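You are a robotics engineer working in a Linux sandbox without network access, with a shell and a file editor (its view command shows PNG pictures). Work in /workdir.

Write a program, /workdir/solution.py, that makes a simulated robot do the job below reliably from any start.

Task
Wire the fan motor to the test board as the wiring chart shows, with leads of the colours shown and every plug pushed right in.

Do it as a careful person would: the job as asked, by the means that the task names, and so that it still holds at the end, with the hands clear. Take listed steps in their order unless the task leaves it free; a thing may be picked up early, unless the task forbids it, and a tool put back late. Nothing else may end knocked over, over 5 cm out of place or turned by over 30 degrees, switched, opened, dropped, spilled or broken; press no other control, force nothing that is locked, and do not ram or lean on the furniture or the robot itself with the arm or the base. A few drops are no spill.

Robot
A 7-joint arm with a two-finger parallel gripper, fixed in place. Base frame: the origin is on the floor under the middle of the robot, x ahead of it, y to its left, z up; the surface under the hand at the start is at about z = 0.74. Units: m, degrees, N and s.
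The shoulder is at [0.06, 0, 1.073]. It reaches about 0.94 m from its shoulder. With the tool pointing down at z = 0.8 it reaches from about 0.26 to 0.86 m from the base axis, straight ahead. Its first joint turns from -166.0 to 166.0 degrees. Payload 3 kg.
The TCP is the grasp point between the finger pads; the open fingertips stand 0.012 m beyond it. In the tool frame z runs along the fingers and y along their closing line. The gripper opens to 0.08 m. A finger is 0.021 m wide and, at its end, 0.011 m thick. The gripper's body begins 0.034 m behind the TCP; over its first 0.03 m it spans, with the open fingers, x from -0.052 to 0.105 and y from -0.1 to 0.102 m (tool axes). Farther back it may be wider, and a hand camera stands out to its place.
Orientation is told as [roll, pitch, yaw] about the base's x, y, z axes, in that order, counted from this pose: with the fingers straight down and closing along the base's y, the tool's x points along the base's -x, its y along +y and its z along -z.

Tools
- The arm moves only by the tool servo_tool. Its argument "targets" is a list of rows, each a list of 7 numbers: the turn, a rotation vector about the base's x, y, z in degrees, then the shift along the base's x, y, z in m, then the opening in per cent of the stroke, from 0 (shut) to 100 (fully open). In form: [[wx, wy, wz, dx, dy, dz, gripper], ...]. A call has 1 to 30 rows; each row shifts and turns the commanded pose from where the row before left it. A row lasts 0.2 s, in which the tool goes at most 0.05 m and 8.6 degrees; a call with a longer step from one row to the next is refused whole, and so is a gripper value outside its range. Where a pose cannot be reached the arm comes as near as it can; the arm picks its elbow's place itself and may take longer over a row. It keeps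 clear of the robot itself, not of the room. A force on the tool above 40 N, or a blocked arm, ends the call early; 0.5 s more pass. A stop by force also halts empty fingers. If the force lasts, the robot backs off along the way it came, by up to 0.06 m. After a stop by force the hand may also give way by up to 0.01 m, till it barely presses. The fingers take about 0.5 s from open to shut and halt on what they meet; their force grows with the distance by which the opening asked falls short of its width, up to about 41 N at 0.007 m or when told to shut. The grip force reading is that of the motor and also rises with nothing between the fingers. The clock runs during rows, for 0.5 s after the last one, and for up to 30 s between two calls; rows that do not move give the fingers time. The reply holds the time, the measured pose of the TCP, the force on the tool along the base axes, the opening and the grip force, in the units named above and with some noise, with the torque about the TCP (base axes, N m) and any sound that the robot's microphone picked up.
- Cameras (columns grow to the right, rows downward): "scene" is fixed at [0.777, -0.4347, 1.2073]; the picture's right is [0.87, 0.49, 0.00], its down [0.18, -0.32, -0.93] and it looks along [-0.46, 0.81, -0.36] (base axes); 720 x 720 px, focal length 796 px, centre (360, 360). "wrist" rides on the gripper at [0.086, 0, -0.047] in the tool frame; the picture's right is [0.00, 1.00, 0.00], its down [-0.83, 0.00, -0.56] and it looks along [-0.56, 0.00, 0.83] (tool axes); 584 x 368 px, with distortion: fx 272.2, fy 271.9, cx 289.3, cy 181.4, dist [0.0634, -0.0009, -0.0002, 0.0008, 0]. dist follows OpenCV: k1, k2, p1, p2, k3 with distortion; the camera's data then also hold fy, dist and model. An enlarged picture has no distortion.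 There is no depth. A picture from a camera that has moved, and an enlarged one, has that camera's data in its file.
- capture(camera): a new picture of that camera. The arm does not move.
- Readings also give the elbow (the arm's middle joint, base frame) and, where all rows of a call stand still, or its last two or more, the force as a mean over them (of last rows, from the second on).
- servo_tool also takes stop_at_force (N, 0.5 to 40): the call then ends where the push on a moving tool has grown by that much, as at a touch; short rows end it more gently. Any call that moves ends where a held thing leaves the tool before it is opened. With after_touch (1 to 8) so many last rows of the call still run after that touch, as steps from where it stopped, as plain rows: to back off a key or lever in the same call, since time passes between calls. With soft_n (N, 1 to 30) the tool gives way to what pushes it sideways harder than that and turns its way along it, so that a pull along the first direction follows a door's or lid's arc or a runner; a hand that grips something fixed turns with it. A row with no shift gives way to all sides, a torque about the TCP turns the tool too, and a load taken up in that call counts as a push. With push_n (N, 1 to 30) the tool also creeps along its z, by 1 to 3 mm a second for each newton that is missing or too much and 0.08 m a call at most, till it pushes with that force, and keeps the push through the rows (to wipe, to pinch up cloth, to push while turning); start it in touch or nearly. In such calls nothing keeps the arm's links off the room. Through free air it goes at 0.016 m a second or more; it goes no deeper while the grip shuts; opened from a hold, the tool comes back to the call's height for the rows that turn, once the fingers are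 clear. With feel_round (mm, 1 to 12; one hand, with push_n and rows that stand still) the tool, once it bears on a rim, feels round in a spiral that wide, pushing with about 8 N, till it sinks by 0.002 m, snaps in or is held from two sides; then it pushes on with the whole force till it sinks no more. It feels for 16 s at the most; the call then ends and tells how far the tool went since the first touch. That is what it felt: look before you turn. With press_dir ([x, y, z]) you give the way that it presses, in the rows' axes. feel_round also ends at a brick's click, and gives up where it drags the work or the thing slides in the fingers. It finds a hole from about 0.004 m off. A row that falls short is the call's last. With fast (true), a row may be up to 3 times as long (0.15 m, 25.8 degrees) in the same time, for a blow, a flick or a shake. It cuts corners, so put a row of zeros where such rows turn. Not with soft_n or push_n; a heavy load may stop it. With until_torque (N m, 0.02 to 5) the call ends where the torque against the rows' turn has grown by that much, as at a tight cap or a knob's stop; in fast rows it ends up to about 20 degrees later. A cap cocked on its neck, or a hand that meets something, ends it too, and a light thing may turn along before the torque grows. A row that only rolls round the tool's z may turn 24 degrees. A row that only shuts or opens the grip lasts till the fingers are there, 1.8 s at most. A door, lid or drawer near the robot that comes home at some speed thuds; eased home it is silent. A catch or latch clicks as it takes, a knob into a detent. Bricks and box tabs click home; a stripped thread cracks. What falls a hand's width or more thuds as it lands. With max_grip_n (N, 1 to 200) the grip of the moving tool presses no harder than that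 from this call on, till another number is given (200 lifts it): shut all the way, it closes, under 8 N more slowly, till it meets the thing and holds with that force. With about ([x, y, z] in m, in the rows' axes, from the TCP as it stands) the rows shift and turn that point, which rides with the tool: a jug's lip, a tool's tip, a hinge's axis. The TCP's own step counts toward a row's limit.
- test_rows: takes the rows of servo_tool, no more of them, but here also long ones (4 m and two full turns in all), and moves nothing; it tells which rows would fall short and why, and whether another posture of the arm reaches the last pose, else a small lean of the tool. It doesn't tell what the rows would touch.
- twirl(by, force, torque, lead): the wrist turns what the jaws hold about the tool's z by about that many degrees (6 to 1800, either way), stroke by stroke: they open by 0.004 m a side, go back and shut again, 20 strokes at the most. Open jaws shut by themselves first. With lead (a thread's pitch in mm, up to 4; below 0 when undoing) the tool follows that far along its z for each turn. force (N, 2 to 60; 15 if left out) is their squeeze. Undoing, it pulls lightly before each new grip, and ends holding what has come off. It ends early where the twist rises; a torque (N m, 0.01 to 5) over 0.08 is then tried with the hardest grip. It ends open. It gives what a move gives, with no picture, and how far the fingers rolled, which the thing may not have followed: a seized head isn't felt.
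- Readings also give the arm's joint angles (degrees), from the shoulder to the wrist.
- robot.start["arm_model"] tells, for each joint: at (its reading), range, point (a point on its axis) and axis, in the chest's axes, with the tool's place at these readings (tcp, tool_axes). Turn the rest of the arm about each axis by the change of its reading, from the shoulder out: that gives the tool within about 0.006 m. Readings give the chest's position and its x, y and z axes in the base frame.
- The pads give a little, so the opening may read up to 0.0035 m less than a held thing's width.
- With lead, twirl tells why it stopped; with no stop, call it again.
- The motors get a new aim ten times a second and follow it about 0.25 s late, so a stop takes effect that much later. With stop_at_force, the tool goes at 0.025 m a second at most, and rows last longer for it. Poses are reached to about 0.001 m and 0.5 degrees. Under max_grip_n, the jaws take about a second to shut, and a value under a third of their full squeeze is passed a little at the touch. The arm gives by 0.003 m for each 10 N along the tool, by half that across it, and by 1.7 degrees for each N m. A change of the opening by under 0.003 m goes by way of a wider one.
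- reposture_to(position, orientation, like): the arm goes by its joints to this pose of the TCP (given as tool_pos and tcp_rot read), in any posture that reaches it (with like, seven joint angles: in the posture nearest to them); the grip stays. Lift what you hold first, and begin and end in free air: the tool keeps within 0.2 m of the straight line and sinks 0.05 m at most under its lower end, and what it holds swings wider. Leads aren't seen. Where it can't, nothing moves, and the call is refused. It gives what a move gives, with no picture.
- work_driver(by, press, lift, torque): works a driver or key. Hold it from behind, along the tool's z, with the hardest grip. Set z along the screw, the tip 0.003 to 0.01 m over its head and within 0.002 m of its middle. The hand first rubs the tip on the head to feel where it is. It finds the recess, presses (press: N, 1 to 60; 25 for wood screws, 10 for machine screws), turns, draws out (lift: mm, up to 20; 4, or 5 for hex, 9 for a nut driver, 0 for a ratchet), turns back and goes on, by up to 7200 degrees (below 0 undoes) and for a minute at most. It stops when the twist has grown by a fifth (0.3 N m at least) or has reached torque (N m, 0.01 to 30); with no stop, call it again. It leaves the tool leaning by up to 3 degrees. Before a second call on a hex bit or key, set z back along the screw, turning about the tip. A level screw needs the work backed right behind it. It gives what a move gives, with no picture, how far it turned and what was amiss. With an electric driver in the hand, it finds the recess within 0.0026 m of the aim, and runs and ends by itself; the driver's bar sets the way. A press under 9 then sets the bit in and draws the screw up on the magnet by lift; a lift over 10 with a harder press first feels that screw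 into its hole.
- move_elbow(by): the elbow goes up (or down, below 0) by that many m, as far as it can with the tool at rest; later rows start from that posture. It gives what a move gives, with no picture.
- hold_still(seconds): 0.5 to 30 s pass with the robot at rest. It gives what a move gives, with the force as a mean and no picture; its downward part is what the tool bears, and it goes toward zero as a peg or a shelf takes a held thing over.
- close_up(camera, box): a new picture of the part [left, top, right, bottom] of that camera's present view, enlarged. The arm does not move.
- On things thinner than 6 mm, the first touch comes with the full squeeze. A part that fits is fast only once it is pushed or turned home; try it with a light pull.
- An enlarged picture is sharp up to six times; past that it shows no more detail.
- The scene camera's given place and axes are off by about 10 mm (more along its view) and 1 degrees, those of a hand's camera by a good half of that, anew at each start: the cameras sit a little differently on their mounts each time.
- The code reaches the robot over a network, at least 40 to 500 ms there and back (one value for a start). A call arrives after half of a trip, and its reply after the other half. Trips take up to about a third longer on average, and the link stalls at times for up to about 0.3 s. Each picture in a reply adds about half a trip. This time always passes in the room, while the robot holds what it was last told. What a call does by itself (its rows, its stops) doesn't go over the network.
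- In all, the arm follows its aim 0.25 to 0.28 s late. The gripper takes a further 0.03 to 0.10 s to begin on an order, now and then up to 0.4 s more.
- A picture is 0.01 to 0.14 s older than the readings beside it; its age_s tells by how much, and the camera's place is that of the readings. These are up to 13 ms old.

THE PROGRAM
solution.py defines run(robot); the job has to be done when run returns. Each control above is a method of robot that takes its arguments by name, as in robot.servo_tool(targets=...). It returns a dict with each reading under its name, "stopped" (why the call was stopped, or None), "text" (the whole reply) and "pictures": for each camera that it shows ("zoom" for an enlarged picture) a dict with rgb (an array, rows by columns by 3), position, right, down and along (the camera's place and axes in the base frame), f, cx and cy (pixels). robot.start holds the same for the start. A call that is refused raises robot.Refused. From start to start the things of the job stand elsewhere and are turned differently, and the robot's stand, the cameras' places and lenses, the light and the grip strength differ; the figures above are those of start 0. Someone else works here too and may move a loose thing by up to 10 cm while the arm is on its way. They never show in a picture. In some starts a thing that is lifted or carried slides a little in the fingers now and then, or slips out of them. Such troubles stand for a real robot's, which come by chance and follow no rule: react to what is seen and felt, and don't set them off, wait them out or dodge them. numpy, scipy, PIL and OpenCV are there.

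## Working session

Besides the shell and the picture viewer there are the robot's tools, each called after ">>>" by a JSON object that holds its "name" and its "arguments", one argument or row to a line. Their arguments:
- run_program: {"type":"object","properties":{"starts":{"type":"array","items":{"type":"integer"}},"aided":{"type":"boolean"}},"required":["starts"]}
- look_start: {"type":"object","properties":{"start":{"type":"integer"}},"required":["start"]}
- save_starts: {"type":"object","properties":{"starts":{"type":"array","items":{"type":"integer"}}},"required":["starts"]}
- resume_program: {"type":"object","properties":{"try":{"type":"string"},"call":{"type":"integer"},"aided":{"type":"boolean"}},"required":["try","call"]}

Start 0 reads:
time: 0.0
tool_pos: [0.3117, 0.3719, 1.1608]
tcp_rot: [0.0, 0.0, 0.0]
force: [0.4, -0.2, 0.4]
torque: [-0.03, 0.0, -0.01]
opening: 0.0798
grasp_force: 0.0
joint angles: [54.0, -20.0, 1.7, 126.5, 0.6, 73.4, 55.4]
elbow: [0.0398, -0.0211, 1.3968]
chest position: [0.0001, 0.0, 1.0731]
chest axes: [[1.0, -0.0002, 0.0], [0.0002, 1.0, 0.0], [0.0, 0.0, 1.0]]
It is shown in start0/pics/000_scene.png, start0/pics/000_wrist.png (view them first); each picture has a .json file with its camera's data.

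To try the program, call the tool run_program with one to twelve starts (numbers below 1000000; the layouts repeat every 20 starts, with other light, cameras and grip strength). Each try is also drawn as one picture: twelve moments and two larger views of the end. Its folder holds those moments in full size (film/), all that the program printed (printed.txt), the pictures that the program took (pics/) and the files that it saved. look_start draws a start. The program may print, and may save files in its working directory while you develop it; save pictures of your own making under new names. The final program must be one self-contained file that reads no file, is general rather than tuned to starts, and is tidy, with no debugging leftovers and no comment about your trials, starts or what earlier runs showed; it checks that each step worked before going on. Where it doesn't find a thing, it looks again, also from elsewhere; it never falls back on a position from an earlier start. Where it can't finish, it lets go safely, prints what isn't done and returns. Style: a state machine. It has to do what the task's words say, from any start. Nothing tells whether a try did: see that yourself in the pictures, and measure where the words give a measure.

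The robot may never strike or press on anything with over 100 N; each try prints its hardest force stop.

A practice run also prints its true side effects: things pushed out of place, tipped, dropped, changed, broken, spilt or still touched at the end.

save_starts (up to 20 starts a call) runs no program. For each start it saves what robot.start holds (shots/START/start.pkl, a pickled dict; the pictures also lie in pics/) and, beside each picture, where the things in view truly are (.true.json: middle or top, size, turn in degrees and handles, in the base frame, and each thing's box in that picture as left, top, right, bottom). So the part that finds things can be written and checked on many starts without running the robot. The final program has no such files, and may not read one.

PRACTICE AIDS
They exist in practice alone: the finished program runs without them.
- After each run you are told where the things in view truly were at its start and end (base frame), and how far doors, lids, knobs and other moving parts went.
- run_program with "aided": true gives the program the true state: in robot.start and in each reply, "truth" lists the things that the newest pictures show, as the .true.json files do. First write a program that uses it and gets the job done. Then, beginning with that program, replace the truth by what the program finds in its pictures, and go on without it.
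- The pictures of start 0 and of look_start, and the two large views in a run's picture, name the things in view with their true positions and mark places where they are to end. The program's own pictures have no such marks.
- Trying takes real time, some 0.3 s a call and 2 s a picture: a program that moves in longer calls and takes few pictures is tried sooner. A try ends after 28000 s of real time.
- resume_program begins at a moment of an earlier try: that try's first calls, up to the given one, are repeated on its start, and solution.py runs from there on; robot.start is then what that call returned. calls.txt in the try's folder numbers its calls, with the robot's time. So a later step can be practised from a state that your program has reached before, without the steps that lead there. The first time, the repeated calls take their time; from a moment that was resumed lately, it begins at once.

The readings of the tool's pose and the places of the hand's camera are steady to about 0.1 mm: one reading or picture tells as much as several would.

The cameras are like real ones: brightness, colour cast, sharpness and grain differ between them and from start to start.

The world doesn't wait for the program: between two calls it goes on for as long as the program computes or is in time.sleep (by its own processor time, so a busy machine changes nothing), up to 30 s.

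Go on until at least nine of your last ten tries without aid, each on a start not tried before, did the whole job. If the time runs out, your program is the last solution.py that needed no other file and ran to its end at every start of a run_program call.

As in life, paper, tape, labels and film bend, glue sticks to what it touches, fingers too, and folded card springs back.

```bash
cd /workdir; ls -laR . | head -50; cat start0/pics/*.json; nproc; free -g; python3 -c "import cv2, scipy, numpy; print(cv2.__version__, scipy.__version__, numpy.__version__)"
```

```text
.:
total 16
drwxr-xr-x  4 agent agent 4096 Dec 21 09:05 .
drwxr-xr-x 22 root  root  4096 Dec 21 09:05 ..
drwxr-xr-x  2 agent agent 4096 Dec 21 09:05 pics
drwxr-xr-x  3 agent agent 4096 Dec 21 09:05 start0

./pics:
total 8
drwxr-xr-x 2 agent agent 4096 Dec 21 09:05 .
drwxr-xr-x 4 agent agent 4096 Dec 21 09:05 ..

./start0:
total 12
drwxr-xr-x 3 agent agent 4096 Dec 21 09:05 .
drwxr-xr-x 4 agent agent 4096 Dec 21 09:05 ..
drwxr-xr-x 2 agent agent 4096 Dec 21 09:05 pics

./start0/pics:
total 1068
drwxr-xr-x 2 agent agent   4096 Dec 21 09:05 .
drwxr-xr-x 3 agent agent   4096 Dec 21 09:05 ..
-rw-r--r-- 1 agent agent    197 Jan  1  1970 000_scene.json
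-rw-r--r-- 1 agent agent 723775 Jan  1  1970 000_scene.png
-rw-r--r-- 1 agent agent    276 Jan  1  1970 000_wrist.json
-rw-r--r-- 1 agent agent 352160 Jan  1  1970 000_wrist.png
{"position": [0.777, -0.4347, 1.2073], "right": [0.8719, 0.4896, 0.0], "down": [0.1774, -0.3159, -0.9321], "along": [-0.4564, 0.8127, -0.3623], "f": 796.4, "cx": 360.0, "cy": 360.0, "age_s": 0.036}{"position": [0.2257, 0.3711, 1.2079], "right": [0.0022, 1.0, -0.0005], "down": [0.8275, -0.0016, 0.5615], "along": [0.5615, -0.0017, -0.8275], "f": 272.2, "cx": 289.3, "cy": 181.4, "fy": 271.9, "dist": [0.0634, -0.0009, -0.0002, 0.0008, 0], "model": "radial", "age_s": 0.054}2
               total        used        free      shared  buff/cache   available
Mem:               3           0           3           0           0           3
Swap:              0           0           0
4.12.0 1.16.1 2.3.5
```

View /workdir/start0/pics/000_scene.png

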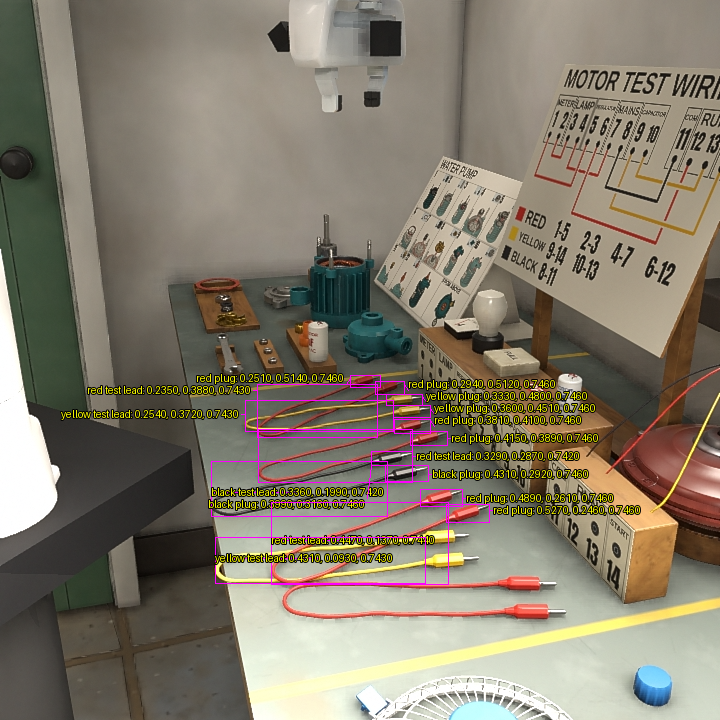

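View /workdir/start0/pics/000_wrist.png

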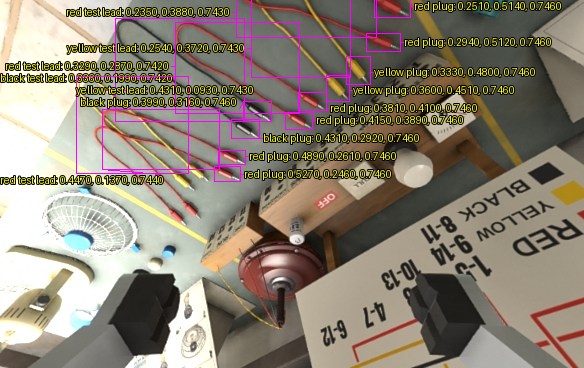

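>>> {"name": "save_starts", "arguments": {
  "starts": [0,1,2,3,4,5,6,7,8,9,10,11,12,13,14,15,16,17,18,19]
}}

```text
shots/0: start.pkl, pics/000_scene.true.json, pics/000_wrist.true.json
shots/1: start.pkl, pics/000_scene.true.json, pics/000_wrist.true.json
shots/2: start.pkl, pics/000_scene.true.json, pics/000_wrist.true.json
shots/3: start.pkl, pics/000_scene.true.json, pics/000_wrist.true.json
shots/4: start.pkl, pics/000_scene.true.json, pics/000_wrist.true.json
shots/5: start.pkl, pics/000_scene.true.json, pics/000_wrist.true.json
shots/6: start.pkl, pics/000_scene.true.json, pics/000_wrist.true.json
shots/7: start.pkl, pics/000_scene.true.json, pics/000_wrist.true.json
shots/8: start.pkl, pics/000_scene.true.json, pics/000_wrist.true.json
shots/9: start.pkl, pics/000_scene.true.json, pics/000_wrist.true.json
shots/10: start.pkl, pics/000_scene.true.json, pics/000_wrist.true.json
shots/11: start.pkl, pics/000_scene.true.json, pics/000_wrist.true.json
shots/12: start.pkl, pics/000_scene.true.json, pics/000_wrist.true.json
shots/13: start.pkl, pics/000_scene.true.json, pics/000_wrist.true.json
shots/14: start.pkl, pics/000_scene.true.json, pics/000_wrist.true.json
shots/15: start.pkl, pics/000_scene.true.json, pics/000_wrist.true.json
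shots/16: start.pkl, pics/000_scene.true.json, pics/000_wrist.true.json
shots/17: start.pkl, pics/000_scene.true.json, pics/000_wrist.true.json
shots/18: start.pkl, pics/000_scene.true.json, pics/000_wrist.true.json
shots/19: start.pkl, pics/000_scene.true.json, pics/000_wrist.true.json
```

```bash
cd /workdir; ls -R shots/0; cat shots/0/pics/000_scene.true.json; echo; cat shots/0/pics/000_wrist.true.json; python3 -c "
import pickle
s=pickle.load(open('shots/0/start.pkl','rb'))
for k,v in s.items():
    if k!='pictures': print(k,repr(v))
for k,v in s['pictures'].items():
    print(k,{a:(b if a!='rgb' else b.shape) for a,b in v.items()})
"
```

```text
shots/0:
pics
start.pkl

shots/0/pics:
000_scene.json
000_scene.png
000_scene.true.json
000_wrist.json
000_wrist.png
000_wrist.true.json
{"time_s": 0.0, "things": [{"name": "red test lead", "centre": [0.235, 0.388, 0.743], "corners": [[0.241, 0.49, 0.746], [0.202, 0.306, 0.742], [0.231, 0.296, 0.743], [0.285, 0.487, 0.746]], "top_z": 0.746, "box": [257, 384, 377, 437]}, {"name": "red plug", "centre": [0.251, 0.514, 0.746], "size": [0.012, 0.012, 0.053], "yaw": -23.0, "tilt": 90, "foot_top_z": [0.74, 0.752], "box": [350, 375, 380, 387]}, {"name": "red plug", "centre": [0.294, 0.512, 0.746], "size": [0.012, 0.012, 0.053], "yaw": -20.0, "tilt": 90, "foot_top_z": [0.74, 0.752], "box": [375, 381, 404, 394]}, {"name": "yellow test lead", "centre": [0.254, 0.372, 0.743], "corners": [[0.315, 0.461, 0.746], [0.178, 0.316, 0.743], [0.198, 0.298, 0.745], [0.341, 0.432, 0.746]], "top_z": 0.746, "box": [245, 400, 393, 431]}, {"name": "yellow plug", "centre": [0.333, 0.48, 0.746], "size": [0.012, 0.012, 0.053], "yaw": -45.0, "tilt": 90, "foot_top_z": [0.74, 0.752], "box": [386, 394, 422, 405]}, {"name": "yellow plug", "centre": [0.36, 0.451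, 0.746], "size": [0.012, 0.012, 0.053], "yaw": -44.0, "tilt": 90, "foot_top_z": [0.74, 0.752], "box": [393, 405, 430, 417]}, {"name": "red test lead", "centre": [0.329, 0.287, 0.742], "corners": [[0.367, 0.387, 0.746], [0.271, 0.216, 0.742], [0.296, 0.203, 0.742], [0.401, 0.366, 0.746]], "top_z": 0.746, "box": [258, 429, 412, 482]}, {"name": "red plug", "centre": [0.381, 0.41, 0.746], "size": [0.012, 0.012, 0.053], "yaw": -32.0, "tilt": 90, "foot_top_z": [0.74, 0.752], "box": [394, 419, 430, 433]}, {"name": "red plug", "centre": [0.415, 0.389, 0.746], "size": [0.012, 0.012, 0.053], "yaw": -32.0, "tilt": 90, "foot_top_z": [0.74, 0.752], "box": [410, 431, 447, 445]}, {"name": "black test lead", "centre": [0.336, 0.199, 0.742], "corners": [[0.383, 0.294, 0.746], [0.267, 0.136, 0.742], [0.295, 0.118, 0.742], [0.415, 0.27, 0.746]], "top_z": 0.746, "box": [211, 461, 387, 516]}, {"name": "black plug", "centre": [0.399, 0.316, 0.746], "size": [0.012, 0.012, 0.053], "yaw": -37.0, "tilt": 90, "foot_top_z": [0.74, 0.752], "box": [371, 451, 412, 465]}, {"name": "black plug", "centre": [0.431, 0.292, 0.746], "size": [0.012, 0.012, 0.053], "yaw": -37.0, "tilt": 90, "foot_top_z": [0.74, 0.752], "box": [385, 465, 428, 481]}, {"name": "red test lead", "centre": [0.447, 0.137, 0.744], "corners": [[0.475, 0.238, 0.746], [0.4, 0.062, 0.746], [0.428, 0.049, 0.746], [0.513, 0.223, 0.746]], "top_z": 0.746, "box": [271, 502, 448, 584]}, {"name": "red plug", "centre": [0.489, 0.261, 0.746], "size": [0.012, 0.012, 0.053], "yaw": -32.0, "tilt": 90, "foot_top_z": [0.74, 0.752], "box": [420, 489, 462, 506]}, {"name": "red plug", "centre": [0.527, 0.246, 0.746], "size": [0.012, 0.012, 0.053], "yaw": -32.0, "tilt": 90, "foot_top_z": [0.74, 0.752], "box": [446, 504, 489, 522]}, {"name": "yellow test lead",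 "centre": [0.431, 0.093, 0.743], "corners": [[0.347, 0.048, 0.742], [0.364, 0.027, 0.742], [0.525, 0.14, 0.746], [0.503, 0.172, 0.747]], "top_z": 0.747, "box": [215, 537, 425, 583]}]}
{"time_s": 0.0, "things": [{"name": "red test lead", "centre": [0.235, 0.388, 0.743], "corners": [[0.241, 0.49, 0.746], [0.202, 0.306, 0.742], [0.231, 0.296, 0.743], [0.285, 0.487, 0.746]], "top_z": 0.746, "box": [236, -8, 376, 37]}, {"name": "red plug", "centre": [0.251, 0.514, 0.746], "size": [0.012, 0.012, 0.053], "yaw": -23.0, "tilt": 90, "foot_top_z": [0.74, 0.752], "box": [374, -5, 410, 17]}, {"name": "red plug", "centre": [0.294, 0.512, 0.746], "size": [0.012, 0.012, 0.053], "yaw": -20.0, "tilt": 90, "foot_top_z": [0.74, 0.752], "box": [366, 33, 400, 51]}, {"name": "yellow test lead", "centre": [0.254, 0.372, 0.743], "corners": [[0.315, 0.461, 0.746], [0.178, 0.316, 0.743], [0.198, 0.298, 0.745], [0.341, 0.432, 0.746]], "top_z": 0.746, "box": [251, -7, 350, 77]}, {"name": "yellow plug", "centre": [0.333, 0.48, 0.746], "size": [0.012, 0.012, 0.053], "yaw": -45.0, "tilt": 90, "foot_top_z": [0.74, 0.752], "box": [346, 56, 370, 84]}, {"name": "yellow plug", "centre": [0.36, 0.451, 0.746], "size": [0.012, 0.012, 0.053], "yaw": -44.0, "tilt": 90, "foot_top_z": [0.74, 0.752], "box": [326, 75, 349, 101]}, {"name": "red test lead", "centre": [0.329, 0.287, 0.742], "corners": [[0.367, 0.387, 0.746], [0.271, 0.216, 0.742], [0.296, 0.203, 0.742], [0.401, 0.366, 0.746]], "top_z": 0.746, "box": [175, 22, 299, 113]}, {"name": "red plug", "centre": [0.381, 0.41, 0.746], "size": [0.012, 0.012, 0.053], "yaw": -32.0, "tilt": 90, "foot_top_z": [0.74, 0.752], "box": [298, 92, 326, 110]}, {"name": "red plug", "centre": [0.415, 0.389, 0.746], "size": [0.012, 0.012, 0.053], "yaw": -32.0, "tilt": 90, "foot_top_z":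 [0.74, 0.752], "box": [285, 112, 312, 129]}, {"name": "black test lead", "centre": [0.336, 0.199, 0.742], "corners": [[0.383, 0.294, 0.746], [0.267, 0.136, 0.742], [0.295, 0.118, 0.742], [0.415, 0.27, 0.746]], "top_z": 0.746, "box": [115, 18, 244, 121]}, {"name": "black plug", "centre": [0.399, 0.316, 0.746], "size": [0.012, 0.012, 0.053], "yaw": -37.0, "tilt": 90, "foot_top_z": [0.74, 0.752], "box": [243, 101, 271, 121]}, {"name": "black plug", "centre": [0.431, 0.292, 0.746], "size": [0.012, 0.012, 0.053], "yaw": -37.0, "tilt": 90, "foot_top_z": [0.74, 0.752], "box": [231, 119, 259, 138]}, {"name": "red test lead", "centre": [0.447, 0.137, 0.744], "corners": [[0.475, 0.238, 0.746], [0.4, 0.062, 0.746], [0.428, 0.049, 0.746], [0.513, 0.223, 0.746]], "top_z": 0.746, "box": [102, 109, 219, 169]}, {"name": "red plug", "centre": [0.489, 0.261, 0.746], "size": [0.012, 0.012, 0.053], "yaw": -32.0, "tilt": 90, "foot_top_z": [0.74, 0.752], "box": [218, 150, 245, 164]}, {"name": "red plug", "centre": [0.527, 0.246, 0.746], "size": [0.012, 0.012, 0.053], "yaw": -32.0, "tilt": 90, "foot_top_z": [0.74, 0.752], "box": [214, 166, 240, 181]}, {"name": "yellow test lead", "centre": [0.431, 0.093, 0.743], "corners": [[0.347, 0.048, 0.742], [0.364, 0.027, 0.742], [0.525, 0.14, 0.746], [0.503, 0.172, 0.747]], "top_z": 0.747, "box": [76, 76, 188, 173]}]}stopped None
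text 'time: 0.0\ntool_pos: [0.3117, 0.3719, 1.1608]\ntcp_rot: [0.0, 0.0, 0.0]\nforce: [0.4, -0.2, 0.4]\ntorque: [-0.03, 0.0, -0.01]\nopening: 0.0798\ngrasp_force: 0.0\njoint angles: [54.0, -20.0, 1.7, 126.5, 0.6, 73.4, 55.4]\nelbow: [0.0398, -0.0211, 1.3968]\nchest position: [0.0001, 0.0, 1.0731]\nchest axes: [[1.0, -0.0002, 0.0], [0.0002, 1.0, 0.0], [0.0, 0.0, 1.0]]'
time 0.0
tool_pos [0.3117, 0.3719, 1.1608]
tcp_rot [0.0, 0.0, 0.0]
force [0.4, -0.2, 0.4]
torque [-0.03, 0.0, -0.01]
opening 0.0798
grasp_force 0.0
joint angles [54.0, -20.0, 1.7, 126.5, 0.6, 73.4, 55.4]
elbow [0.0398, -0.0211, 1.3968]
chest position [0.0001, 0.0, 1.0731]
chest axes [[1.0, -0.0002, 0.0], [0.0002, 1.0, 0.0], [0.0, 0.0, 1.0]]
arm_model {'at': [53.98, -20.0, 1.69, 126.55, 0.61, 73.45, 55.41], 'range': [[-164.0, 164.0], [-99.0, 99.0], [-164.0, 164.0], [6.0, 174.0], [-164.0, 164.0], [-33.0, 179.0], [-209.0, 119.0]], 'point': [[0.06, 0.0, 0.0], [0.06, 0.0, 0.0], [-0.0036, -0.0874, 0.2969], [0.04, -0.0233, 0.3251], [0.2617, 0.2995, 0.2948], [0.2617, 0.2995, 0.2948], [0.3116, 0.372, 0.1878]], 'axis': [[0.0, 0.0, 1.0], [-0.8088, 0.588, 0.0], [-0.2011, -0.2767, 0.9397], [-0.8248, 0.5653, -0.0101], [0.5443, 0.7891, -0.2849], [-0.8232, 0.5678, 0.0], [0.0, 0.0, -1.0]], 'slides': [False, False, False, False, False, False, False], 'tcp': [0.3116, 0.372, 0.0878], 'tool_axes': [[-1.0, 0.0001, 0.0], [0.0001, 1.0, 0.0], [0.0, 0.0, -1.0]]}
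scene {'position': array([ 0.777 , -0.4347,  1.2073]), 'right': array([0.8719, 0.4896, 0.    ]), 'down': array([ 0.1774, -0.3159, -0.9321]), 'along': array([-0.4564,  0.8127, -0.3623]), 'f': 796.4, 'cx': 360.0, 'cy': 360.0, 'age_s': 0.036, 'rgb': (720, 720, 3)}
wrist {'position': array([0.2257, 0.3711, 1.2079]), 'right': array([ 2.2e-03,  1.0e+00, -5.0e-04]), 'down': array([ 0.8275, -0.0016,  0.5615]), 'along': array([ 0.5615, -0.0017, -0.8275]), 'f': 272.2, 'cx': 289.3, 'cy': 181.4, 'fy': 271.9, 'dist': array([ 0.0634, -0.0009, -0.0002,  0.0008,  0.    ]), 'model': 'radial', 'age_s': 0.054, 'rgb': (368, 584, 3)}
```

```bash
cd /workdir; mkdir -p dev v; cat > dev/mont.py <<'E'
import pickle,cv2,numpy as np
for g in range(5):
    ims=[pickle.load(open(f'shots/{i}/start.pkl','rb'))['pictures']['scene']['rgb'] for i in range(4*g,4*g+4)]
    m=np.vstack([np.hstack(ims[:2]),np.hstack(ims[2:])])
    cv2.imwrite(f'v/scene{g}.png',m[:,:,::-1])
ims=[pickle.load(open(f'shots/{i}/start.pkl','rb'))['pictures']['wrist']['rgb'] for i in range(20)]
for g in range(2):
    x=ims[g*10:g*10+10]+[ims[0]*0]*2
    m=np.vstack([np.hstack(x[3*r:3*r+3]) for r in range(4)])
    cv2.imwrite(f'v/wrist{g}.png',m[:,:,::-1])
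E
python3 dev/mont.py
```

```text
(no output)
```

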